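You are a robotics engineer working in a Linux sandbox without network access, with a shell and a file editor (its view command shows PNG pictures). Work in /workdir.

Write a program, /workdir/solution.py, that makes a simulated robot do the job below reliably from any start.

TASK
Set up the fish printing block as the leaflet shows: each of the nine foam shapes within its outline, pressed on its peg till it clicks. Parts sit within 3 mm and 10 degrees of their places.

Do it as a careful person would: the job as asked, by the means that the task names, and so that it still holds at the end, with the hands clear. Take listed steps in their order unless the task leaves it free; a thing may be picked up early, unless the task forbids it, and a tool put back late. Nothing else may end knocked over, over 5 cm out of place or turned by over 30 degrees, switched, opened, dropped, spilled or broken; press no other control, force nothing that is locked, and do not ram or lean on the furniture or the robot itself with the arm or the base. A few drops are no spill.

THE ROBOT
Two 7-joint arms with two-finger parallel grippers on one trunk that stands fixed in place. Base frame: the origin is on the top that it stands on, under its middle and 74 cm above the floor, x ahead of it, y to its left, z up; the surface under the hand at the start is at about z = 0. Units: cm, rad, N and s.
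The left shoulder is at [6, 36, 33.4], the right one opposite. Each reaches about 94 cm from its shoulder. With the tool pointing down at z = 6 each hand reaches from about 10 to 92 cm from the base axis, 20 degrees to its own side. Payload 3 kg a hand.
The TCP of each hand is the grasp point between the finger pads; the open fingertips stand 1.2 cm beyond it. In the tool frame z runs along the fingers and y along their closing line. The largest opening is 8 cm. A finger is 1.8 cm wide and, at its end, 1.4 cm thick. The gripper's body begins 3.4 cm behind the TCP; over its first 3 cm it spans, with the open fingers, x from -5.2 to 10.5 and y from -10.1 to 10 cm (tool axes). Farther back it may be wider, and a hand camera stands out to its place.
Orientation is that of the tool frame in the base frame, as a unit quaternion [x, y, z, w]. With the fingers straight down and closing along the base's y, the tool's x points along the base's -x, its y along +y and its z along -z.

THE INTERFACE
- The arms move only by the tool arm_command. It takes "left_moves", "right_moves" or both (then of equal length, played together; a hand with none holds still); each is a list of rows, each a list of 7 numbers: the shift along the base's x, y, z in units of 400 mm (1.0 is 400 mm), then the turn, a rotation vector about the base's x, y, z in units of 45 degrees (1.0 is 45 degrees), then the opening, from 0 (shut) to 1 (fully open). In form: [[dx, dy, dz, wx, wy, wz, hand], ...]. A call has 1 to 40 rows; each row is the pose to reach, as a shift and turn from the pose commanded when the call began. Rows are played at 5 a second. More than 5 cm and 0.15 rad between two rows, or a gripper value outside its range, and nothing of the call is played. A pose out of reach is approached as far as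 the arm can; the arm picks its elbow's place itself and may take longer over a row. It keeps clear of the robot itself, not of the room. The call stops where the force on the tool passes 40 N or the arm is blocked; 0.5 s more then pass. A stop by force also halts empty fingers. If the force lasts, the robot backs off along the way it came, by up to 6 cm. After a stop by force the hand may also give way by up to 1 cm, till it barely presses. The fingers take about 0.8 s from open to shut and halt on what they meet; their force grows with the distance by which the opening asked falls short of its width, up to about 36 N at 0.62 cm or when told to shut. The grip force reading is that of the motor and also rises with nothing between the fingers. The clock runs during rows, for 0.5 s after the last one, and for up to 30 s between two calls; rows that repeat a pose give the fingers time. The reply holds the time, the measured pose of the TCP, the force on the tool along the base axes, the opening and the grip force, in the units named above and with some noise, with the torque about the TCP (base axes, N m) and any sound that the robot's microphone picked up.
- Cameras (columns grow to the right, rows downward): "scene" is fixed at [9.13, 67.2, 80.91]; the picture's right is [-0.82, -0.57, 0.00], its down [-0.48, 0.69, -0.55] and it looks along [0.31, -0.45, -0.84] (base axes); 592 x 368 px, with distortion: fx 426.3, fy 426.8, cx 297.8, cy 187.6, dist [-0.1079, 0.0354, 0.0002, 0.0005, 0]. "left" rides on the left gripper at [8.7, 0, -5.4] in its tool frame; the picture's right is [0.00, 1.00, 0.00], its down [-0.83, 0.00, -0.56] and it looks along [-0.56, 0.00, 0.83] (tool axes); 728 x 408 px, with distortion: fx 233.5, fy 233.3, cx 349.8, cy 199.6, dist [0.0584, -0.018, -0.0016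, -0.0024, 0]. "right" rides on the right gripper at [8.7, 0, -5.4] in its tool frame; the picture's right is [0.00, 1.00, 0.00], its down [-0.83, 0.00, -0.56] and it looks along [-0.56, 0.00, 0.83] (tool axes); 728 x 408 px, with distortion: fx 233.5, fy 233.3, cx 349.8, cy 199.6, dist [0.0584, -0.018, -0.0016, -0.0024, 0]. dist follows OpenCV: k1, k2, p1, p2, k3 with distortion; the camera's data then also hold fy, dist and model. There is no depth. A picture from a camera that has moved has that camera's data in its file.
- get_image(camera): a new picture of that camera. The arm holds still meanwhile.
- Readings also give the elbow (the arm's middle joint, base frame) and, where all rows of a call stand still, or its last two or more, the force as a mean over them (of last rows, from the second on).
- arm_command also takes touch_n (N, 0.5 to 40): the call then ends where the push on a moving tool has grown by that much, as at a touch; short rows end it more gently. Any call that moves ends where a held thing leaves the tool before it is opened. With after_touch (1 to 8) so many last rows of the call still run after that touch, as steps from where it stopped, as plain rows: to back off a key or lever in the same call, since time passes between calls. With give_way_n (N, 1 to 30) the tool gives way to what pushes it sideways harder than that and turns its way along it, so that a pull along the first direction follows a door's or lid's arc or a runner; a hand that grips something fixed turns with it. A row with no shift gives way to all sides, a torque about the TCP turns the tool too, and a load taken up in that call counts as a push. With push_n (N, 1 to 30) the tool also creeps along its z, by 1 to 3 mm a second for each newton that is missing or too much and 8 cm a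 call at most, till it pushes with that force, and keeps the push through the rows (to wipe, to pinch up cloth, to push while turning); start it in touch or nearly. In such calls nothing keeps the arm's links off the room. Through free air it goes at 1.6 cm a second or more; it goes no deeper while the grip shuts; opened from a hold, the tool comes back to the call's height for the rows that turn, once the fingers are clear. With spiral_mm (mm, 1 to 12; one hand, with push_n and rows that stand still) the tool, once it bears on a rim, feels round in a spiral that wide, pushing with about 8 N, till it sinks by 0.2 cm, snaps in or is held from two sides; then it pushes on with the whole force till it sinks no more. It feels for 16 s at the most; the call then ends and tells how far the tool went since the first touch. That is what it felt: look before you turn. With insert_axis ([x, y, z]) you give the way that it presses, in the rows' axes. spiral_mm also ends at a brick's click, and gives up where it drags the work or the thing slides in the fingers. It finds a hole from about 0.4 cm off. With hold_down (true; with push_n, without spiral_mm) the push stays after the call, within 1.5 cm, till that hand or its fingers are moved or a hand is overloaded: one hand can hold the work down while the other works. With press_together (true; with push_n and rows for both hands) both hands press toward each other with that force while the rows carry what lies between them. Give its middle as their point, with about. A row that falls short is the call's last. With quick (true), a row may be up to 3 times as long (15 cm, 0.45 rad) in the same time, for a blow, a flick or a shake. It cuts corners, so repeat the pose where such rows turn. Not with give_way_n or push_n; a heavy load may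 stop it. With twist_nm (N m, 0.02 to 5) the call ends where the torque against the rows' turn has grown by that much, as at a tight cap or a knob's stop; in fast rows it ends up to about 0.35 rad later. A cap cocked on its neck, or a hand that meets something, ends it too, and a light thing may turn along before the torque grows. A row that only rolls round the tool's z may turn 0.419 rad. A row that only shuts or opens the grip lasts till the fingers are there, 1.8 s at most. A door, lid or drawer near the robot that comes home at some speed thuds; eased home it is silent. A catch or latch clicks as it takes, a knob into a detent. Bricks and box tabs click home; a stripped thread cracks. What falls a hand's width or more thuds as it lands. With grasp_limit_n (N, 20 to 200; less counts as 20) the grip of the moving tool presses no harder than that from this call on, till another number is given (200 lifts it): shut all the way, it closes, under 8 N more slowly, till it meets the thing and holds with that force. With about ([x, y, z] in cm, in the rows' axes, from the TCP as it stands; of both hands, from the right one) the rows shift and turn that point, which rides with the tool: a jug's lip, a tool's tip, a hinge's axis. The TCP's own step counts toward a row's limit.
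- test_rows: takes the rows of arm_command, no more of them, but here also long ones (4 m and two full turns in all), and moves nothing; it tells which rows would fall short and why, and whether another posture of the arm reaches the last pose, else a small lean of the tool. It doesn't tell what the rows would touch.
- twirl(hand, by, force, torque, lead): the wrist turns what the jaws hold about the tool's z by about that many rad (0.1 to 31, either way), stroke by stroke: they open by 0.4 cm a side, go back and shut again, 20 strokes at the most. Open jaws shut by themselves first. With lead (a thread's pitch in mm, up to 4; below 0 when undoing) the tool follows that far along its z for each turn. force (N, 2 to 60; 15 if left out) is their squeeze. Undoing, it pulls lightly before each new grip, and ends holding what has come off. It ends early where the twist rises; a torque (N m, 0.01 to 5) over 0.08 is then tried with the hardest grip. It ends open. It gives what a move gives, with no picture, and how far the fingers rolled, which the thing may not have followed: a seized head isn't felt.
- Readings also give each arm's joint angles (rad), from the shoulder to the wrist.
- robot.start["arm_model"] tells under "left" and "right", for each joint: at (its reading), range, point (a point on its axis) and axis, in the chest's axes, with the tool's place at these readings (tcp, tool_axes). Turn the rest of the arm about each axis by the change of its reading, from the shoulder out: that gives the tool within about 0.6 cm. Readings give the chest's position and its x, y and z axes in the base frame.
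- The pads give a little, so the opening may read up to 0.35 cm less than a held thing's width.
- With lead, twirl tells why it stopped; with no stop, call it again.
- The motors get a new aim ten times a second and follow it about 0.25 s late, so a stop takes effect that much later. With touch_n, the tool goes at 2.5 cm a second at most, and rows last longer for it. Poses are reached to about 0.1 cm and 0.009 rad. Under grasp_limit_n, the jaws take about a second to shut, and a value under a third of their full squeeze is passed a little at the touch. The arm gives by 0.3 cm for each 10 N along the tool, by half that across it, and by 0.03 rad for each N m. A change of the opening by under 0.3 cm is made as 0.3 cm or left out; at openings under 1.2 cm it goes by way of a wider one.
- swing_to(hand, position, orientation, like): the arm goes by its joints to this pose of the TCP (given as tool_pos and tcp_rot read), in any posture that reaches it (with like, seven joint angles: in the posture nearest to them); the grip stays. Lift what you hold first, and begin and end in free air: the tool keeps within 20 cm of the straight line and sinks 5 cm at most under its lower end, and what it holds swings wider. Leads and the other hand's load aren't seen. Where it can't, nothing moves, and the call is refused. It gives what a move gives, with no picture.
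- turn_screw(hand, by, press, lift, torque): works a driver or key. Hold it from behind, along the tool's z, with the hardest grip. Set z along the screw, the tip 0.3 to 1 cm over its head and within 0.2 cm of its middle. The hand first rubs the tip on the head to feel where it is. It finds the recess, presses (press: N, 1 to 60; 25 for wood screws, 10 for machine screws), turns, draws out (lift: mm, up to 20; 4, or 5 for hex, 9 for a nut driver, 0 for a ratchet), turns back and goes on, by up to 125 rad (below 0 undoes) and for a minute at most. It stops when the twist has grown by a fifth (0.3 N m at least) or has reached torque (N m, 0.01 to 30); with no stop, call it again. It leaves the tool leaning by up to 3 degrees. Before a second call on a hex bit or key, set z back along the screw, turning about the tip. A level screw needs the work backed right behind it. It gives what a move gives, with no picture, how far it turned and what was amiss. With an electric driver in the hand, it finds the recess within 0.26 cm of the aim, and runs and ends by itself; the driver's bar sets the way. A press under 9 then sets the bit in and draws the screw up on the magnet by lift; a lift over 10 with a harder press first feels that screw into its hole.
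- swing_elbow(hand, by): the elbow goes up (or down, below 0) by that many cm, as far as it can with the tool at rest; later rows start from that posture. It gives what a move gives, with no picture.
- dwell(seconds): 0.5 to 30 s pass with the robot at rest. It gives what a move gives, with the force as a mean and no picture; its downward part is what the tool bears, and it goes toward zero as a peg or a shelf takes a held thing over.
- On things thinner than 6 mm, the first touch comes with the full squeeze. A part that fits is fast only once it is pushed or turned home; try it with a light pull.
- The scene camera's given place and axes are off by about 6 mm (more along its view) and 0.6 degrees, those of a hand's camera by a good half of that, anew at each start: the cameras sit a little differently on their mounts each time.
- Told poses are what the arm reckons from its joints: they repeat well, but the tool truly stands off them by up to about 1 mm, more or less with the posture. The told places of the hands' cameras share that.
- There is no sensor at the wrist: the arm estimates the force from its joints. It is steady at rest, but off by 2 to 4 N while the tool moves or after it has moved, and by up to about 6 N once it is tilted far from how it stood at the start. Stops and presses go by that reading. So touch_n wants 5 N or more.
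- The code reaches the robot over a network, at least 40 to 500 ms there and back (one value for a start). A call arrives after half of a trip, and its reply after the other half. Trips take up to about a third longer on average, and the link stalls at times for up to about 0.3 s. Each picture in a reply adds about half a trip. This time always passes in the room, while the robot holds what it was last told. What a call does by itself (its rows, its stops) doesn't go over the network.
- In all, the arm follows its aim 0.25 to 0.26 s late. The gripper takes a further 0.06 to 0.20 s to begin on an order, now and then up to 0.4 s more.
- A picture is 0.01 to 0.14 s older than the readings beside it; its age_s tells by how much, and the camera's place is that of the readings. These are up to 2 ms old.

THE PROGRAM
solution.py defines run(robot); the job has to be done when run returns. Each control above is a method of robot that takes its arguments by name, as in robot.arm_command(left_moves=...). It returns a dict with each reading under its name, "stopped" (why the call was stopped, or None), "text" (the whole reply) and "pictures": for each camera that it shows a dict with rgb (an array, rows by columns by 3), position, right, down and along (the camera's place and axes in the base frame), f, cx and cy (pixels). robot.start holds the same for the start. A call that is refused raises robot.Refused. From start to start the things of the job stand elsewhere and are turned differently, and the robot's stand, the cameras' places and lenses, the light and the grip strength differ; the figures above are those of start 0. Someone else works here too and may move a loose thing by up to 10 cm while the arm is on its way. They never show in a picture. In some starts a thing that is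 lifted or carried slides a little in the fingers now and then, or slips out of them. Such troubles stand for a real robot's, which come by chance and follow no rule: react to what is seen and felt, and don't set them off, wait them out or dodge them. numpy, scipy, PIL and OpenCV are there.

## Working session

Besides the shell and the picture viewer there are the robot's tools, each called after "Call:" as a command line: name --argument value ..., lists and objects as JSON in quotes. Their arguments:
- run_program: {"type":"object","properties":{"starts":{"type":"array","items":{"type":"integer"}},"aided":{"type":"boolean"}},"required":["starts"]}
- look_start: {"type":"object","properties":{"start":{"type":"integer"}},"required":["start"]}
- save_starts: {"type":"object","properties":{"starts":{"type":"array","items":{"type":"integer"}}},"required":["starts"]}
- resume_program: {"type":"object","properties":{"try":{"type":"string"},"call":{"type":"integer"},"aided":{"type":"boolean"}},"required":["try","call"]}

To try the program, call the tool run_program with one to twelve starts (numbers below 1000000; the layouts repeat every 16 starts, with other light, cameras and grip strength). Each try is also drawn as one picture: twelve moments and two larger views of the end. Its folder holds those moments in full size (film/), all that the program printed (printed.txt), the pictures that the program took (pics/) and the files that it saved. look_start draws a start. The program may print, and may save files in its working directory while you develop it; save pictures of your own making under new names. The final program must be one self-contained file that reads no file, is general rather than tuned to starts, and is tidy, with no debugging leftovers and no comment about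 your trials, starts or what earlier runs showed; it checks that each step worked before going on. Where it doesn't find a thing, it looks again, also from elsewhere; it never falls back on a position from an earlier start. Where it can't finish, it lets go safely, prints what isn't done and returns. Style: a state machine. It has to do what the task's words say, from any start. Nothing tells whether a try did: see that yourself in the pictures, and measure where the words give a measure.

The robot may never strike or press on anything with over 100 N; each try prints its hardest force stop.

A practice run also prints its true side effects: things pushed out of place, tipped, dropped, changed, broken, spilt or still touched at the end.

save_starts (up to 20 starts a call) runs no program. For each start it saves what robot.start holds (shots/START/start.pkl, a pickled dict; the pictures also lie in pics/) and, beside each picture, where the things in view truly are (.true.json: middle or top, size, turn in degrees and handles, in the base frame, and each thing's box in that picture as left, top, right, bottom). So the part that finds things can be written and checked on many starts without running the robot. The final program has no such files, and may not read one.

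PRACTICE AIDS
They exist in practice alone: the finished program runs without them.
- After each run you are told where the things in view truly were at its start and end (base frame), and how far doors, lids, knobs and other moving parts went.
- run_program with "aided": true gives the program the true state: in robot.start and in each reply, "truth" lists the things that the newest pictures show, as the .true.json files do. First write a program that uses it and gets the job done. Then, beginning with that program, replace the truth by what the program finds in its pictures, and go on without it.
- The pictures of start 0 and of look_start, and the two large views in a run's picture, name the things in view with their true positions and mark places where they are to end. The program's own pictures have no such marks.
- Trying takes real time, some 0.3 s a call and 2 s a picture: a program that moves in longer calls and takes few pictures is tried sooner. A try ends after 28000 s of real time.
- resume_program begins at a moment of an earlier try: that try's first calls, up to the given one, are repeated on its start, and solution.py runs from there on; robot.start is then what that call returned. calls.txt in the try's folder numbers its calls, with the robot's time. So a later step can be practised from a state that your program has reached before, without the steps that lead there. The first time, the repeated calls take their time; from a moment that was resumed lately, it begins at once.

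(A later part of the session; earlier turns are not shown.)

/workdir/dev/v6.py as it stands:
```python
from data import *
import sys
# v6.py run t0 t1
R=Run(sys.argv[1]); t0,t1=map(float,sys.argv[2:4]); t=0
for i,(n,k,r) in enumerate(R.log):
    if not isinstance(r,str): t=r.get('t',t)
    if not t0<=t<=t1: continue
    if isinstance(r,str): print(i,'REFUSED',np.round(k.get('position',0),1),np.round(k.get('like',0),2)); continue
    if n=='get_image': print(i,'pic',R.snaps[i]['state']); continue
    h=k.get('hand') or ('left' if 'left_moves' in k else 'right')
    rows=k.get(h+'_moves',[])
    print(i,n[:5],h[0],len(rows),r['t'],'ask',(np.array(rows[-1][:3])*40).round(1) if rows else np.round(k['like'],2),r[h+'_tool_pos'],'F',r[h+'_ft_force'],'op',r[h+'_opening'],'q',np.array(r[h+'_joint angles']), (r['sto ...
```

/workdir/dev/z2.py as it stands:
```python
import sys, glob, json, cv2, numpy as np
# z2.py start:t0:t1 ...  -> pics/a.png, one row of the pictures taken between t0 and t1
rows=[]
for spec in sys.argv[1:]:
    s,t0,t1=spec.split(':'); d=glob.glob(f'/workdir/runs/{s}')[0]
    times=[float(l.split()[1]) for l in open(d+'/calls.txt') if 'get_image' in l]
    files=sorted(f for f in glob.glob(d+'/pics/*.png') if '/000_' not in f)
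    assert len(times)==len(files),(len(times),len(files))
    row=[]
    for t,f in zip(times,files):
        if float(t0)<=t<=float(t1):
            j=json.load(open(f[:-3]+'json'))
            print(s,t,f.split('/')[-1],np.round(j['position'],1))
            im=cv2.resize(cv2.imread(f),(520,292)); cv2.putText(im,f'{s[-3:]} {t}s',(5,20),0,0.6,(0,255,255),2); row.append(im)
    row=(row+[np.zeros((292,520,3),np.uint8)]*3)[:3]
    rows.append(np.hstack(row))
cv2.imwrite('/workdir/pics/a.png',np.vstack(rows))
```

Call:
run_program --starts '[400,401,402,403,404,405,406,407,408,409,410,411]'

```text
start 400: the program ran to its end; ended at 466 s after 304 calls; force stops 1, the hardest at 40 N; side effects: none; picture: runs/038_start400/film.png
truly, at the start (base frame, cm): printing block middle [26.5, 4.9, 1.7], turned 29.0 degrees; fish head middle [51.8, 16.2, 0.9], turned 98.0 degrees; yellow stripe middle [26.2, 23.8, 0.9], turned 170.0 degrees; green stripe middle [41.3, 25.3, 0.9], turned -54.0 degrees; fish tail middle [25.5, 45.4, 0.9], turned 56.0 degrees; large fin middle [41.2, -16.6, 0.9], turned 108.0 degrees; small fin middle [29.7, 38.9, 0.9], turned -160.0 degrees; bubble middle [47.2, -6.5, 0.9], turned -146.0 degrees; bubble middle [27.6, -20.0, 0.9], turned -107.0 degrees; printing block leaflet middle [67.7, 8.0, 13.3], turned -89.0 degrees
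truly, at the end (base frame, cm): printing block middle [26.5, 4.9, 1.7], turned 29.0 degrees; fish head middle [20.7, 1.7, 3.5], turned 29.0 degrees; yellow stripe middle [23.9, 3.4, 3.5], turned 30.0 degrees; red stripe middle [26.5, 4.9, 3.5], turned 28.0 degrees; green stripe middle [29.7, 6.7, 3.5], turned 29.0 degrees; fish tail middle [33.7, 8.9, 3.5], turned 30.0 degrees; large fin middle [24.6, 9.2, 3.5], turned -150.0 degrees; small fin middle [29.1, 1.1, 3.5], turned -151.0 degrees; bubble middle [15.4, 2.2, 3.5], turned -77.0 degrees; bubble middle [16.9, 6.1, 3.5], turned -95.0 degrees
 186.5 s  Setback in grasp: the fingers shut to 0.0 cm, not 5.6
 465.7 s  All nine shapes are pressed home.

start 401: the program ran to its end; ended at 535 s after 292 calls; force stops 1, the hardest at 40 N; side effects: none; picture: runs/038_start401/film.png
truly, at the start (base frame, cm): printing block middle [23.3, 0.0, 1.7], turned 94.0 degrees; fish head middle [40.9, -19.7, 0.9], turned 115.0 degrees; yellow stripe middle [46.1, 11.0, 0.9], turned 59.0 degrees; red stripe middle [37.4, -29.1, 0.9], turned -86.0 degrees; green stripe middle [37.9, 25.8, 0.9], turned -79.0 degrees; fish tail middle [18.1, 28.6, 0.9], turned 177.0 degrees; large fin middle [26.6, -36.9, 0.9], turned -93.0 degrees; small fin middle [16.5, 19.9, 0.9], turned -18.0 degrees; bubble middle [38.5, -1.8, 0.9], turned -135.0 degrees; bubble middle [36.4, -13.7, 0.9], turned -11.0 degrees; printing block leaflet middle [63.6, 0.1, 13.3], turned -84.0 degrees
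truly, at the end (base frame, cm): printing block middle [23.3, 0.0, 1.7], turned 94.0 degrees; fish head middle [23.8, -6.7, 3.5], turned 94.0 degrees; yellow stripe middle [23.5, -3.1, 3.5], turned 95.0 degrees; red stripe middle [23.3, 0.0, 3.5], turned -86.0 degrees; green stripe middle [23.0, 3.6, 3.5], turned 96.0 degrees; fish tail middle [22.7, 8.2, 3.5], turned 95.0 degrees; large fin middle [18.6, 0.0, 3.5], turned 94.0 degrees; small fin middle [27.8, 0.7, 3.5], turned -84.0 degrees; bubble middle [18.1, -8.2, 3.5], turned 180.0 degrees; bubble middle [21.0, -11.2, 3.5], turned -37.0 degrees
 534.3 s  All nine shapes are pressed home.

start 402: the program ran to its end; ended at 392 s after 272 calls; force stops 0; side effects: none; picture: runs/038_start402/film.png
truly, at the start (base frame, cm): printing block middle [38.1, 1.3, 1.7], turned -86.0 degrees; fish head middle [13.6, -13.1, 0.9], turned 134.0 degrees; yellow stripe middle [43.6, 26.0, 0.9], turned 52.0 degrees; red stripe middle [30.1, -19.9, 0.9], turned -128.0 degrees; green stripe middle [18.2, 0.5, 0.9], turned -174.0 degrees; fish tail middle [26.0, 31.8, 0.9], turned -116.0 degrees; large fin middle [45.5, -25.3, 0.9], turned -11.0 degrees; small fin middle [51.0, 35.2, 0.9], turned -49.0 degrees; bubble middle [24.5, -0.7, 0.9], turned -102.0 degrees; bubble middle [30.0, -26.5, 0.9], turned 25.0 degrees; printing block leaflet middle [66.6, 5.8, 13.3], turned -94.0 degrees
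truly, at the end (base frame, cm): printing block middle [38.2, 1.3, 1.7], turned -86.0 degrees; fish head middle [37.7, 7.9, 3.5], turned -85.0 degrees; yellow stripe middle [38.0, 4.3, 3.5], turned -86.0 degrees; red stripe middle [38.2, 1.3, 3.5], turned -86.0 degrees; green stripe middle [38.4, -2.4, 3.5], turned -86.0 degrees; fish tail middle [38.7, -6.9, 3.5], turned -87.0 degrees; large fin middle [42.9, 1.2, 3.5], turned 94.0 degrees; small fin middle [33.6, 0.6, 3.5], turned -86.0 degrees; bubble middle [43.4, 9.5, 3.5], turned -27.0 degrees; bubble middle [40.5, 12.5, 3.5], turned 59.0 degrees
 391.9 s  All nine shapes are pressed home.

start 403: the program ran to its end; ended at 500 s after 292 calls; force stops 0; side effects: none; picture: runs/038_start403/film.png
truly, at the start (base frame, cm): printing block middle [36.9, 0.6, 1.7], turned -97.0 degrees; fish head middle [39.4, -20.8, 0.9], turned -73.0 degrees; yellow stripe middle [39.2, 24.8, 0.9], turned 22.0 degrees; red stripe middle [20.9, -21.1, 0.9], turned -84.0 degrees; green stripe middle [20.2, -9.8, 0.9], turned -121.0 degrees; fish tail middle [20.8, 10.8, 0.9], turned 5.0 degrees; large fin middle [19.9, -0.8, 0.9], turned 22.0 degrees; small fin middle [47.7, 37.2, 0.9], turned -118.0 degrees; bubble middle [50.0, -18.9, 0.9], turned -151.0 degrees; bubble middle [30.1, -39.2, 0.9], turned 13.0 degrees; printing block leaflet middle [65.9, -10.3, 13.3], turned -92.0 degrees
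truly, at the end (base frame, cm): printing block middle [37.0, 0.6, 1.7], turned -97.0 degrees; fish head middle [37.7, 7.2, 3.5], turned -97.0 degrees; yellow stripe middle [37.3, 3.6, 3.5], turned -97.0 degrees; red stripe middle [37.0, 0.6, 3.5], turned -97.0 degrees; green stripe middle [36.5, -3.0, 3.5], turned -96.0 degrees; fish tail middle [36.0, -7.6, 3.5], turned -97.0 degrees; large fin middle [41.6, -0.4, 3.5], turned 83.0 degrees; small fin middle [32.3, 0.7, 3.5], turned 83.0 degrees; bubble middle [41.3, 11.1, 3.5], turned -109.0 degrees; bubble middle [43.6, 7.7, 3.5], turned 55.0 degrees
 314.6 s  Setback in grasp: stopped in row 4 (left hand): the force on the tool changed by as much as was asked; the commanded pose now lies on the row's line, as far along as the tool got
 499.9 s  All nine shapes are pressed home.

start 404: the program ran to its end; ended at 448 s after 283 calls; force stops 1, the hardest at 40 N; side effects: none; picture: runs/038_start404/film.png
truly, at the start (base frame, cm): printing block middle [26.0, -2.1, 1.7], turned -121.0 degrees; fish head middle [27.5, -29.2, 0.9], turned 83.0 degrees; yellow stripe middle [48.3, 18.4, 0.9], turned -164.0 degrees; red stripe middle [49.1, -40.6, 0.9], turned -48.0 degrees; green stripe middle [17.2, 22.2, 0.9], turned -150.0 degrees; fish tail middle [62.2, 22.7, 0.9], turned 100.0 degrees; large fin middle [34.3, -35.0, 0.9], turned -78.0 degrees; small fin middle [30.3, 32.7, 0.9], turned 135.0 degrees; bubble middle [23.7, -36.5, 0.9], turned -97.0 degrees; bubble middle [49.0, -16.6, 0.9], turned 48.0 degrees; printing block leaflet middle [66.4, -11.4, 13.3], turned -91.0 degrees
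truly, at the end (base frame, cm): printing block middle [26.0, -2.2, 1.7], turned -121.0 degrees; fish head middle [29.4, 3.5, 3.5], turned -120.0 degrees; yellow stripe middle [27.6, 0.4, 3.5], turned -121.0 degrees; red stripe middle [26.0, -2.2, 3.5], turned 59.0 degrees; green stripe middle [24.1, -5.3, 3.5], turned -121.0 degrees; fish tail middle [21.8, -9.2, 3.5], turned -121.0 degrees; large fin middle [29.8, -4.9, 3.5], turned -122.0 degrees; small fin middle [21.9, -0.1, 3.5], turned 59.0 degrees; bubble middle [35.0, 1.5, 3.5], turned -38.0 degrees; bubble middle [34.4, 5.6, 3.5], turned 47.0 degrees
 447.4 s  All nine shapes are pressed home.

start 405: the program ran to its end; ended at 457 s after 318 calls; force stops 0; side effects: none; picture: runs/038_start405/film.png
truly, at the start (base frame, cm): printing block middle [25.4, 9.5, 1.7], turned 35.0 degrees; fish head middle [49.1, -19.2, 0.9], turned -47.0 degrees; yellow stripe middle [46.4, 30.5, 0.9], turned -140.0 degrees; red stripe middle [37.5, -19.5, 0.9], turned 164.0 degrees; green stripe middle [29.6, 29.8, 0.9], turned -132.0 degrees; fish tail middle [46.7, 14.1, 0.9], turned -90.0 degrees; large fin middle [41.5, -33.2, 0.9], turned 41.0 degrees; small fin middle [38.6, 29.1, 0.9], turned -7.0 degrees; bubble middle [51.0, -27.5, 0.9], turned 46.0 degrees; printing block leaflet middle [66.7, -5.3, 13.3], turned -95.0 degrees
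truly, at the end (base frame, cm): printing block middle [25.4, 9.5, 1.7], turned 35.0 degrees; fish head middle [19.9, 5.8, 3.5], turned 35.0 degrees; yellow stripe middle [22.9, 7.8, 3.5], turned 34.0 degrees; red stripe middle [25.4, 9.5, 3.5], turned -145.0 degrees; green stripe middle [28.4, 11.6, 3.5], turned 34.0 degrees; fish tail middle [32.1, 14.2, 3.5], turned 34.0 degrees; large fin middle [23.1, 13.6, 3.5], turned -146.0 degrees; small fin middle [28.3, 6.0, 3.5], turned 35.0 degrees; bubble middle [15.7, 9.9, 3.5], turned -155.0 degrees
 378.5 s  Setback in grasp: the fingers shut to 0.0 cm, not 2.6
 457.0 s  All nine shapes are pressed home.

start 406: the program ran to its end; ended at 540 s after 319 calls; force stops 0; side effects: none; picture: runs/038_start406/film.png
truly, at the start (base frame, cm): printing block middle [31.3, -2.5, 1.7], turned -81.0 degrees; fish head middle [35.6, -21.2, 0.9], turned -1.0 degrees; yellow stripe middle [35.4, 16.6, 0.9], turned 60.0 degrees; red stripe middle [47.9, -5.0, 0.9], turned 93.0 degrees; green stripe middle [47.0, 3.8, 0.9], turned -138.0 degrees; fish tail middle [14.5, 26.5, 0.9], turned -103.0 degrees; large fin middle [25.0, -25.1, 0.9], turned -110.0 degrees; small fin middle [30.7, 27.0, 0.9], turned 130.0 degrees; bubble middle [9.8, -9.1, 0.9], turned -42.0 degrees; bubble middle [27.3, -34.2, 0.9], turned -5.0 degrees; printing block leaflet middle [62.8, -8.0, 13.3], turned -92.0 degrees
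truly, at the end (base frame, cm): printing block middle [31.3, -2.5, 1.7], turned -81.0 degrees; fish head middle [30.2, 4.1, 3.5], turned -81.0 degrees; yellow stripe middle [30.8, 0.5, 3.5], turned -80.0 degrees; red stripe middle [31.3, -2.5, 3.5], turned 99.0 degrees; green stripe middle [31.9, -6.1, 3.5], turned -81.0 degrees; fish tail middle [32.6, -10.6, 3.5], turned -80.0 degrees; large fin middle [36.0, -2.1, 3.5], turned -81.0 degrees; small fin middle [26.8, -3.6, 3.5], turned 99.0 degrees; bubble middle [35.8, 6.2, 3.5], turned -3.0 degrees; bubble middle [32.6, 8.9, 3.5], turned 14.0 degrees
  70.1 s  Setback in grasp: the fingers shut to 0.0 cm, not 3.5
 540.1 s  All nine shapes are pressed home.

start 407: the program ran to its end; ended at 425 s after 306 calls; force stops 0; side effects: none; picture: runs/038_start407/film.png
truly, at the start (base frame, cm): printing block middle [25.3, 2.1, 1.7], turned -174.0 degrees; fish head middle [48.5, -21.5, 0.9], turned -119.0 degrees; yellow stripe middle [26.4, 27.8, 0.9], turned 42.0 degrees; red stripe middle [11.1, -14.3, 0.9], turned 13.0 degrees; green stripe middle [40.6, 22.8, 0.9], turned -7.0 degrees; fish tail middle [21.1, 18.7, 0.9], turned 137.0 degrees; large fin middle [26.4, -17.6, 0.9], turned 174.0 degrees; small fin middle [36.2, 36.2, 0.9], turned 72.0 degrees; bubble middle [44.5, -8.9, 0.9], turned 172.0 degrees; bubble middle [60.3, -19.3, 0.9], turned 43.0 degrees; printing block leaflet middle [63.0, 8.2, 13.3], turned -79.0 degrees
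truly, at the end (base frame, cm): printing block middle [28.0, 2.0, 1.7], turned -175.0 degrees; fish head middle [34.6, 2.6, 3.5], turned -175.0 degrees; yellow stripe middle [31.0, 2.3, 3.5], turned -174.0 degrees; red stripe middle [28.0, 2.0, 3.5], turned 4.0 degrees; green stripe middle [24.4, 1.7, 3.5], turned -175.0 degrees; fish tail middle [19.8, 1.3, 3.5], turned -175.0 degrees; large fin middle [28.0, -2.7, 3.5], turned -174.0 degrees; small fin middle [27.2, 6.6, 3.5], turned 5.0 degrees; bubble middle [39.2, 0.0, 3.5], turned 178.0 degrees; bubble middle [36.3, -3.0, 3.5], turned 109.0 degrees
 425.4 s  All nine shapes are pressed home.

start 408: the program ran to its end; ended at 459 s after 289 calls; force stops 0; side effects: none; picture: runs/038_start408/film.png
truly, at the start (base frame, cm): printing block middle [34.5, -7.0, 1.7], turned -97.0 degrees; fish head middle [51.6, -29.5, 0.9], turned 2.0 degrees; yellow stripe middle [47.0, 30.0, 0.9], turned -7.0 degrees; red stripe middle [40.9, -40.1, 0.9], turned -24.0 degrees; green stripe middle [36.1, 23.8, 0.9], turned 32.0 degrees; fish tail middle [49.2, -1.4, 0.9], turned 106.0 degrees; large fin middle [49.1, -51.3, 0.9], turned -102.0 degrees; small fin middle [16.2, -5.5, 0.9], turned 92.0 degrees; bubble middle [47.4, -36.7, 0.9], turned -138.0 degrees; bubble middle [31.0, -30.0, 0.9], turned 38.0 degrees; printing block leaflet middle [66.8, -7.4, 13.3], turned -89.0 degrees
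truly, at the end (base frame, cm): printing block middle [34.5, -7.0, 1.7], turned -97.0 degrees; fish head middle [35.3, -0.4, 3.5], turned -98.0 degrees; yellow stripe middle [34.9, -4.0, 3.5], turned -96.0 degrees; red stripe middle [34.5, -7.0, 3.5], turned -96.0 degrees; green stripe middle [34.1, -10.6, 3.5], turned -97.0 degrees; fish tail middle [33.6, -15.2, 3.5], turned -97.0 degrees; large fin middle [39.1, -8.0, 3.5], turned -96.0 degrees; small fin middle [29.9, -6.9, 3.5], turned -96.0 degrees; bubble middle [41.2, 0.1, 3.5], turned -75.0 degrees; bubble middle [38.9, 3.6, 3.5], turned 62.0 degrees
 459.1 s  All nine shapes are pressed home.

start 409: the program ran to its end; ended at 447 s after 307 calls; force stops 1, the hardest at 40 N; side effects: none; picture: runs/038_start409/film.png
truly, at the start (base frame, cm): printing block middle [26.4, -13.1, 1.7], turned -13.0 degrees; fish head middle [48.8, -6.5, 0.9], turned -48.0 degrees; yellow stripe middle [40.0, 15.8, 0.9], turned -145.0 degrees; red stripe middle [25.5, -28.9, 0.9], turned 51.0 degrees; green stripe middle [32.8, 6.4, 0.9], turned -153.0 degrees; fish tail middle [17.6, 18.9, 0.9], turned -71.0 degrees; large fin middle [46.0, -35.6, 0.9], turned 145.0 degrees; small fin middle [49.9, 12.6, 0.9], turned 103.0 degrees; bubble middle [28.8, -37.6, 0.9], turned -80.0 degrees; bubble middle [28.0, -45.7, 0.9], turned 172.0 degrees; printing block leaflet middle [66.4, -15.2, 13.3], turned -93.0 degrees
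truly, at the end (base frame, cm): printing block middle [26.4, -13.1, 1.7], turned -13.0 degrees; fish head middle [19.9, -11.6, 3.5], turned -13.0 degrees; yellow stripe middle [23.4, -12.4, 3.5], turned -13.0 degrees; red stripe middle [26.4, -13.1, 3.5], turned -12.0 degrees; green stripe middle [30.0, -14.0, 3.5], turned -13.0 degrees; fish tail middle [34.4, -15.0, 3.5], turned -13.0 degrees; large fin middle [27.9, -8.7, 3.5], turned 167.0 degrees; small fin middle [25.7, -17.7, 3.5], turned -13.0 degrees; bubble middle [16.4, -7.6, 3.5], turned -93.0 degrees; bubble middle [20.1, -5.7, 3.5], turned -119.0 degrees
 245.1 s  Setback in carry: stopped in row 5 (left hand): the held thing left the tool; the commanded pose is now the measured one
 447.3 s  All nine shapes are pressed home.

start 410: the program ran to its end; ended at 595 s after 351 calls; force stops 0; side effects: none; picture: runs/038_start410/film.png
truly, at the start (base frame, cm): printing block middle [34.2, -5.9, 1.7], turned -26.0 degrees; fish head middle [35.2, -31.1, 0.9], turned 166.0 degrees; yellow stripe middle [18.7, 24.9, 0.9], turned -96.0 degrees; red stripe middle [33.6, -47.3, 0.9], turned -141.0 degrees; green stripe middle [33.0, 39.2, 0.9], turned -31.0 degrees; fish tail middle [37.3, 14.4, 0.9], turned 35.0 degrees; large fin middle [22.6, -27.2, 0.9], turned 98.0 degrees; small fin middle [10.7, -6.6, 0.9], turned -44.0 degrees; bubble middle [40.9, -23.1, 0.9], turned -127.0 degrees; bubble middle [11.4, -19.5, 0.9], turned -54.0 degrees; printing block leaflet middle [62.3, -1.8, 13.3], turned -89.0 degrees
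truly, at the end (base frame, cm): printing block middle [34.2, -5.9, 1.7], turned -26.0 degrees; fish head middle [28.3, -3.0, 3.5], turned -27.0 degrees; yellow stripe middle [31.5, -4.6, 3.5], turned -26.0 degrees; red stripe middle [34.2, -5.9, 3.5], turned 153.0 degrees; green stripe middle [37.5, -7.5, 3.5], turned -26.0 degrees; fish tail middle [41.6, -9.5, 3.5], turned -26.0 degrees; large fin middle [36.7, -1.9, 3.5], turned 154.0 degrees; small fin middle [32.6, -10.2, 3.5], turned -26.0 degrees; bubble middle [25.7, 1.7, 3.5], turned -112.0 degrees; bubble middle [29.8, 2.7, 3.5], turned 21.0 degrees
 146.1 s  Setback in approach: no free way
 170.5 s  Setback in grasp: the arm fell short
 462.8 s  Setback in grasp: the fingers shut to 0.0 cm, not 4.1
 594.8 s  All nine shapes are pressed home.

start 411: the program ran to its end; ended at 488 s after 311 calls; force stops 0; side effects: none; picture: runs/038_start411/film.png
truly, at the start (base frame, cm): printing block middle [35.5, -14.7, 1.7], turned -89.0 degrees; fish head middle [50.6, -12.6, 0.9], turned -56.0 degrees; yellow stripe middle [26.0, 25.1, 0.9], turned 17.0 degrees; red stripe middle [37.1, -44.1, 0.9], turned 167.0 degrees; green stripe middle [35.3, 8.0, 0.9], turned 131.0 degrees; fish tail middle [50.9, 26.9, 0.9], turned -179.0 degrees; large fin middle [49.6, -52.7, 0.9], turned -44.0 degrees; small fin middle [22.6, -1.9, 0.9], turned 174.0 degrees; bubble middle [17.4, -10.3, 0.9], turned 84.0 degrees; bubble middle [34.6, -32.4, 0.9], turned 80.0 degrees; printing block leaflet middle [65.2, -6.4, 13.3], turned -88.0 degrees
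truly, at the end (base frame, cm): printing block middle [35.6, -14.8, 1.7], turned -89.0 degrees; fish head middle [35.5, -8.1, 3.5], turned -88.0 degrees; yellow stripe middle [35.5, -11.7, 3.5], turned -89.0 degrees; red stripe middle [35.6, -14.8, 3.5], turned 91.0 degrees; green stripe middle [35.6, -18.4, 3.5], turned -89.0 degrees; fish tail middle [35.7, -23.0, 3.5], turned -89.0 degrees; large fin middle [40.3, -15.1, 3.5], turned 91.0 degrees; small fin middle [31.0, -15.2, 3.5], turned -89.0 degrees; bubble middle [41.2, -6.9, 3.5], turned 136.0 degrees; bubble middle [38.5, -3.7, 3.5], turned 90.0 degrees
 488.3 s  All nine shapes are pressed home.
```

```bash
cd /workdir/dev; python - <<'EOF'
s=open('z1.py').read()
i=s.index('D={'); j=s.index('}\nP=')
D='''D={
400:"26.5 4.9 29|20.7 1.7 29|23.9 3.4 30|26.5 4.9 28|29.7 6.7 29|33.7 8.9 30|24.6 9.2 -150|29.1 1.1 -151|15.4 2.2 0|16.9 6.1 0",
401:"23.3 0.0 94|23.8 -6.7 94|23.5 -3.1 95|23.3 0.0 -86|23.0 3.6 96|22.7 8.2 95|18.6 0.0 94|27.8 0.7 -84|18.1 -8.2 0|21.0 -11.2 0",
402:"38.2 1.3 -86|37.7 7.9 -85|38.0 4.3 -86|38.2 1.3 -86|38.4 -2.4 -86|38.7 -6.9 -87|42.9 1.2 94|33.6 0.6 -86|43.4 9.5 0|40.5 12.5 0",
403:"37.0 0.6 -97|37.7 7.2 -97|37.3 3.6 -97|37.0 0.6 -97|36.5 -3.0 -96|36.0 -7.6 -97|41.6 -0.4 83|32.3 0.7 83|41.3 11.1 0|43.6 7.7 0",
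404:"26.0 -2.2 -121|29.4 3.5 -120|27.6 0.4 -121|26.0 -2.2 59|24.1 -5.3 -121|21.8 -9.2 -121|29.8 -4.9 -122|21.9 -0.1 59|35.0 1.5 0|34.4 5.6 0",
406:"31.3 -2.5 -81|30.2 4.1 -81|30.8 0.5 -80|31.3 -2.5 99|31.9 -6.1 -81|32.6 -10.6 -80|36.0 -2.1 -81|26.8 -3.6 99|35.8 6.2 0|32.6 8.9 0",
407:"28.0 2.0 -175|34.6 2.6 -175|31.0 2.3 -174|28.0 2.0 4|24.4 1.7 -175|19.8 1.3 -175|28.0 -2.7 -174|27.2 6.6 5|39.2 0.0 0|36.3 -3.0 0",
408:"34.5 -7.0 -97|35.3 -0.4 -98|34.9 -4.0 -96|34.5 -7.0 -96|34.1 -10.6 -97|33.6 -15.2 -97|39.1 -8.0 -96|29.9 -6.9 -96|41.2 0.1 0|38.9 3.6 0",
409:"26.4 -13.1 -13|19.9 -11.6 -13|23.4 -12.4 -13|26.4 -13.1 -12|30.0 -14.0 -13|34.4 -15.0 -13|27.9 -8.7 167|25.7 -17.7 -13|16.4 -7.6 0|20.1 -5.7 0",
410:"34.2 -5.9 -26|28.3 -3.0 -27|31.5 -4.6 -26|34.2 -5.9 153|37.5 -7.5 -26|41.6 -9.5 -26|36.7 -1.9 154|32.6 -10.2 -26|25.7 1.7 0|29.8 2.7 0",
411:"35.6 -14.8 -89|35.5 -8.1 -88|35.5 -11.7 -89|35.6 -14.8 91|35.6 -18.4 -89|35.7 -23.0 -89|40.3 -15.1 91|31.0 -15.2 -89|41.2 -6.9 0|38.5 -3.7 0",
405:"25.4 9.5 35|19.9 5.8 35|22.9 7.8 34|25.4 9.5 -145|28.4 11.6 34|32.1 14.2 34|23.1 13.6 -146|28.3 6.0 35|15.7 9.9 0|14.6 5.7 0",
'''
open('z1b.py','w').write(s[:i]+D+s[j:])
EOF
python z1b.py; grep get_image ../runs/038_start405/calls.txt | tail -3; python z2.py 038_start405:440:460; awk '$2>125 && $2<200' ../runs/038_start410/calls.txt | cut -c1-190
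```

```text
400 worst mm 1.0 worst deg 1
401 worst mm 0.8 worst deg 2
402 worst mm 0.8 worst deg 1
403 worst mm 1.3 worst deg 1
404 worst mm 0.9 worst deg 1
406 worst mm 0.9 worst deg 1
407 worst mm 1.3 worst deg 1
408 worst mm 1.2 worst deg 1
409 worst mm 1.0 worst deg 1
410 worst mm 0.9 worst deg 1
411 worst mm 0.8 worst deg 1
405 worst mm 1.3 worst deg 1
299 434.3 s get_image
306 441.6 s get_image
316 453.5 s get_image
038_start405 441.6 348_right.png [14.7  1.1 16. ]
038_start405 453.5 359_right.png [25.2  9.6 26.5]
76 125.7 s arm_command
77 127.0 s arm_command
78 128.2 s arm_command
79 128.6 s get_image
80 130.6 s arm_command
81 133.4 s arm_command
82 134.6 s arm_command
83 135.7 s arm_command
84 136.8 s arm_command
85 137.8 s arm_command
86 138.9 s arm_command
87 140.3 s arm_command
88 141.9 s arm_command
89 144.3 s swing_to
90 146.1 s swing_to
91 147.5 s arm_command
92 148.9 s arm_command
93 149.2 s get_image
94 151.7 s swing_to
95 154.1 s swing_to
96 154.5 s get_image
97 158.0 s swing_to
98 160.9 s swing_to
99 161.3 s get_image
100 165.2 s swing_to
101 168.9 s swing_to
102 169.2 s get_image
103 170.5 s arm_command
104 171.7 s arm_command
105 173.0 s arm_command
106 173.3 s get_image
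107 178.1 s swing_to
108 181.9 s swing_to
109 182.3 s get_image
110 185.8 s swing_to
111 188.7 s swing_to
112 189.0 s get_image
113 193.8 s swing_to
114 194.1 s get_image
115 196.2 s arm_command
116 198.2 s arm_command
117 199.9 s arm_command
```

View /workdir/runs/038_start405/film.png

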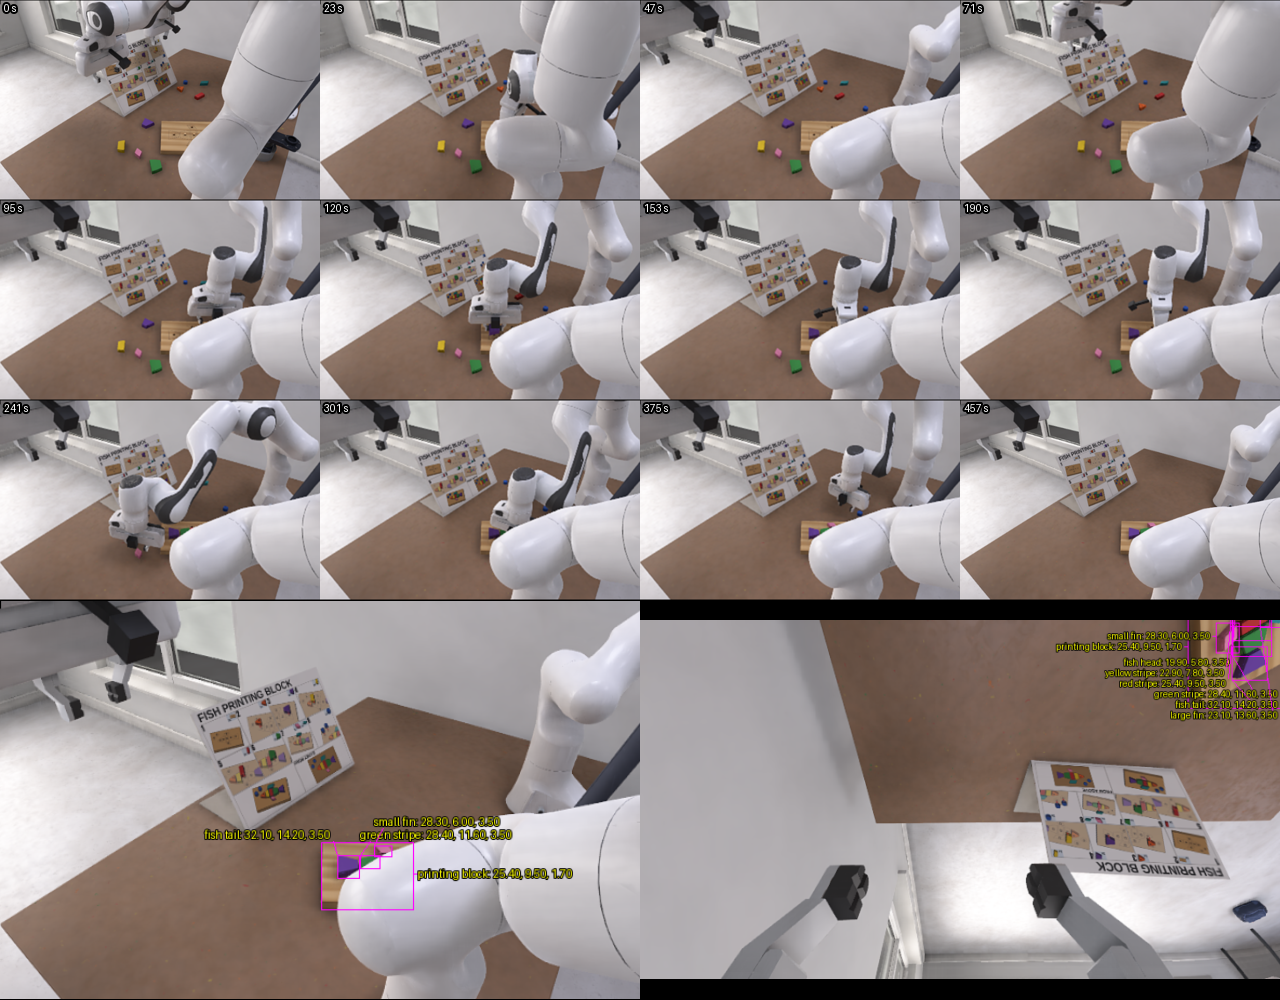

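View /workdir/runs/038_start405/pics/359_right.png

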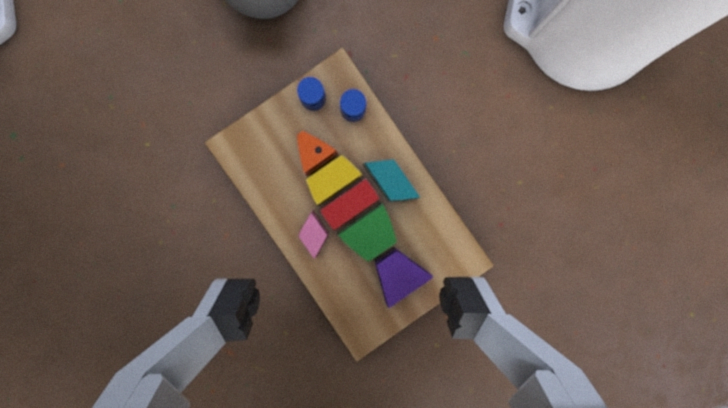

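```bash
cd /workdir/dev; grep -E " s  [a-z ]+: (left|right) aside|Setback" ../runs/037_start26/notes.txt | cut -c1-150 | sed -n 1,16p; python v6.py 037_start26 145 200 | cut -c1-290
```

```text
  47.8 s  head: left aside False at [ 34.9 -30.7   0.1] grip 0.0 leans -0.00 0.00
  68.3 s  Setback in carry: stopped (left hand): the held thing left the tool; the commanded pose is now the measured one
  75.4 s  head: left aside False at [ 34.7 -30.5   0. ] grip 0.0 leans -0.00 -0.00
 114.8 s  tail: right aside False at [37.3 14.4  0. ] grip 0.0 leans -0.00 -0.00
 151.5 s  yellow stripe: right aside False at [18.7 24.8  0.1] grip 0.0 leans -0.00 -0.00
 154.8 s  Setback in approach: no free way
 166.5 s  yellow stripe: right aside False at [18.6 25.1  0.1] grip 0.0 leans -0.00 -0.00
 174.7 s  Setback in grasp: the arm fell short
 192.5 s  yellow stripe: right aside True at [18.5 25.   0.1] grip 0.5 leans -0.00 -0.00
 217.5 s  yellow stripe: right aside False at [35.  15.1  0.1] grip 0.0 leans -0.00 -0.00
 252.1 s  red stripe: right aside True at [ 33.8 -47.    0.1] grip 1.2 leans -0.30 -0.30
 276.9 s  red stripe: right aside False at [38.1 11.9  0.1] grip 0.0 leans -0.00 -0.00
 313.1 s  green stripe: right aside True at [32.7 39.5  0.1] grip 1.2 leans -0.30 -0.30
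 335.2 s  green stripe: right aside False at [39.4 21.   0.1] grip 0.0 leans 0.00 -0.00
 351.0 s  Setback in carry: stopped in row 3 (right hand): the held thing left the tool; the commanded pose is now the measured one
 366.2 s  green stripe: right aside False at [40.7 17.5  0.1] grip 0.0 leans -0.00 -0.00
93 arm_c r 7 145.2 ask [-0. -0. -2.] [41.6, -9.49, 5.67] F [-0.7, -1.3, 5.1] op 0.0 q [ 0.9   0.31 -0.21  2.56  0.23  0.29 -0.64]   []
94 arm_c r 1 146.1 ask [ 0.   0.  -0.2] [41.6, -9.48, 5.66] F [-1.9, -2.1, 9.5] op 0.0 q [ 0.89  0.31 -0.21  2.56  0.23  0.29 -0.65]   []
95 arm_c r 1 147.0 ask [ 0.   0.  -0.2] [41.61, -9.48, 5.66] F [-3.1, -3.2, 12.5] op 0.0 q [ 0.89  0.31 -0.21  2.56  0.23  0.29 -0.65]   []
96 arm_c r 1 147.9 ask [ 0.   0.  -0.2] [41.61, -9.47, 5.65] F [-4.5, -4.4, 17.8] op 0.0 q [ 0.89  0.31 -0.21  2.56  0.23  0.29 -0.65]   []
97 arm_c r 1 148.7 ask [ 0.   0.  -0.2] [41.61, -9.47, 5.63] F [-2.7, -2.0, 12.6] op 0.0 q [ 0.89  0.31 -0.21  2.56  0.23  0.29 -0.65]  snap []
98 arm_c r 3 150.0 ask [0.  0.  1.5] [41.6, -9.45, 6.41] F [0.9, 0.1, -1.7] op 0.0 q [ 0.9   0.29 -0.22  2.56  0.21  0.31 -0.63]   []
99 arm_c r 4 151.5 ask [0.  0.  6.2] [41.58, -9.5, 12.58] F [1.0, -0.1, -1.0] op 7.99 q [ 0.94  0.1  -0.29  2.59  0.06  0.46 -0.52]   []
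100 REFUSED [18.6 23.8 11.7] [ 1.36  0.49 -0.    1.99  0.    0.67 -0.06]
101 swing r 0 153.3 ask [ 1.2   0.4  -0.07  2.19 -0.15  0.49 -0.37] [30.38, 15.38, 10.65] F [1.6, -1.4, -0.2] op 7.99 q [ 1.2   0.4  -0.06  2.19 -0.16  0.5  -0.37]   []
102 REFUSED [18.6 23.8 11.7] [ 1.36  0.49 -0.    1.99  0.    0.67 -0.06]
103 swing r 0 154.8 ask [ 1.37  0.32 -0.21  2.15 -0.28  0.37 -0.37] [31.21, 21.51, 19.02] F [-0.1, 0.4, 1.0] op 7.99 q [ 1.33  0.32 -0.17  2.15 -0.3   0.38 -0.35]   []
104 REFUSED [18.6 23.8 11.7] [ 1.36  0.49 -0.    1.99  0.    0.67 -0.06]
105 arm_c r 1 155.8 ask [0. 0. 1.] [31.21, 21.44, 19.97] F [1.5, 1.3, 0.5] op 7.99 q [ 1.32  0.3  -0.16  2.15 -0.29  0.4  -0.36]   []
106 arm_c r 2 156.9 ask [0. 0. 0.] [31.22, 21.43, 19.93] F [1.5, 1.4, 0.6] op 7.99 q [ 1.32  0.3  -0.17  2.15 -0.29  0.4  -0.36]   []
107 pic recover
108 swing r 0 159.2 ask [ 1.85 -0.47 -0.76  2.11 -0.44  1.05  0.52] [37.33, 6.3, 48.8] F [-0.5, 1.3, 0.9] op 7.99 q [ 1.77 -0.44 -0.7   2.11 -0.4   1.03  0.49]   []
109 swing r 0 161.4 ask [ 2.38 -1.24 -1.36  2.07 -0.59  1.71  1.4 ] [38.27, -5.95, 31.29] F [-0.8, -0.6, -0.8] op 7.99 q [ 2.39 -1.26 -1.35  2.07 -0.61  1.72  1.42]   []
110 pic locate
111 swing r 0 164.4 ask [ 1.72 -0.49 -0.89  2.15 -0.06  1.47  0.86] [36.31, -5.59, 41.38] F [0.4, -1.6, -1.3] op 7.99 q [ 1.64 -0.45 -0.84  2.15 -0.02  1.46  0.82]   []
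112 swing r 0 166.5 ask [ 1.06  0.29 -0.43  2.23  0.48  1.21  0.31] [38.14, -5.59, 14.26] F [0.4, -0.5, -0.5] op 7.99 q [ 1.04  0.29 -0.41  2.23  0.47  1.21  0.31]   []
113 pic locate
114 swing r 0 170.3 ask [ 1.11  0.4  -0.12  2.1   0.17  0.94 -1.45] [33.06, 8.51, 11.5] F [1.1, -1.2, -0.4] op 7.99 q [ 1.09  0.39 -0.09  2.1   0.15  0.94 -1.44]   []
115 swing r 0 173.5 ask [ 1.19  0.5   0.18  1.97 -0.14  0.68 -3.21] [18.59, 24.18, 11.69] F [1.4, -0.3, 0.8] op 7.99 q [ 1.12  0.51  0.25  1.97 -0.2   0.68 -3.17]   []
116 pic approach
117 arm_c r 5 174.7 ask [ 0.1 -0.1 -6.9] [18.53, 24.16, 11.52] F [1.7, -0.3, 1.4] op 7.99 q [ 1.13  0.51  0.25  1.97 -0.2   0.68 -3.17]   ["right hand out of reach, approached as far as the arm can: row 1 (row 1: the arm would meet the robot's body; short by 1.1 cm and 0.0 rad)"]
118 arm_c r 2 176.0 ask [0. 0. 3.] [18.54, 24.11, 14.48] F [0.2, 1.2, -0.1] op 7.99 q [ 1.11  0.46  0.27  1.97 -0.18  0.73 -3.18]   []
119 arm_c r 2 177.1 ask [0. 0. 0.] [18.56, 24.12, 14.46] F [0.2, 1.2, -0.1] op 7.99 q [ 1.11  0.46  0.27  1.97 -0.18  0.73 -3.18]   []
120 pic recover
121 swing r 0 180.2 ask [ 1.46  0.01 -0.21  2.04 -0.3   1.08 -1.93] [27.68, 15.7, 34.67] F [1.3, -1.4, 0.2] op 7.99 q [ 1.33  0.01 -0.08  2.04 -0.3   1.08 -1.93]   []
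122 swing r 0 182.7 ask [ 1.81 -0.44 -0.68  2.1  -0.43  1.43 -0.68] [33.99, 0.61, 45.16] F [1.0, 0.0, 0.1] op 7.99 q [ 1.73 -0.41 -0.62  2.1  -0.4   1.41 -0.71]   []
123 swing r 0 186.4 ask [ 2.38 -1.24 -1.36  2.07 -0.6   1.71  1.4 ] [38.37, -5.91, 31.3] F [-0.3, -2.4, -0.5] op 7.99 q [ 2.39 -1.26 -1.35  2.06 -0.61  1.72  1.41]   []
124 pic locate
125 swing r 0 189.8 ask [ 1.26 -0.48 -0.43  2.15 -0.19  1.43  0.95] [37.83, -7.83, 47.01] F [-0.5, -1.1, -1.1] op 7.99 q [ 1.27 -0.48 -0.43  2.15 -0.2   1.43  0.95]   []
126 swing r 0 192.5 ask [0.14 0.3  0.49 2.24 0.23 1.13 0.49] [38.55, -5.98, 14.28] F [0.7, -1.6, -1.0] op 7.99 q [0.15 0.3  0.48 2.24 0.23 1.13 0.49]   []
127 pic locate
128 swing r 0 197.4 ask [ 1.2   0.52  0.18  1.94 -0.14  0.69 -1.62] [18.45, 25.04, 11.66] F [0.8, -1.0, -0.3] op 7.99 q [ 1.2   0.53  0.17  1.93 -0.14  0.7  -1.62]   []
129 pic approach
130 arm_c r 5 199.4 ask [ 0.3 -0.1 -6.9] [18.74, 24.93, 4.85] F [-0.2, -1.1, 1.1] op 5.1 q [ 1.21  0.66  0.15  1.92 -0.17  0.57 -1.57]   []
```

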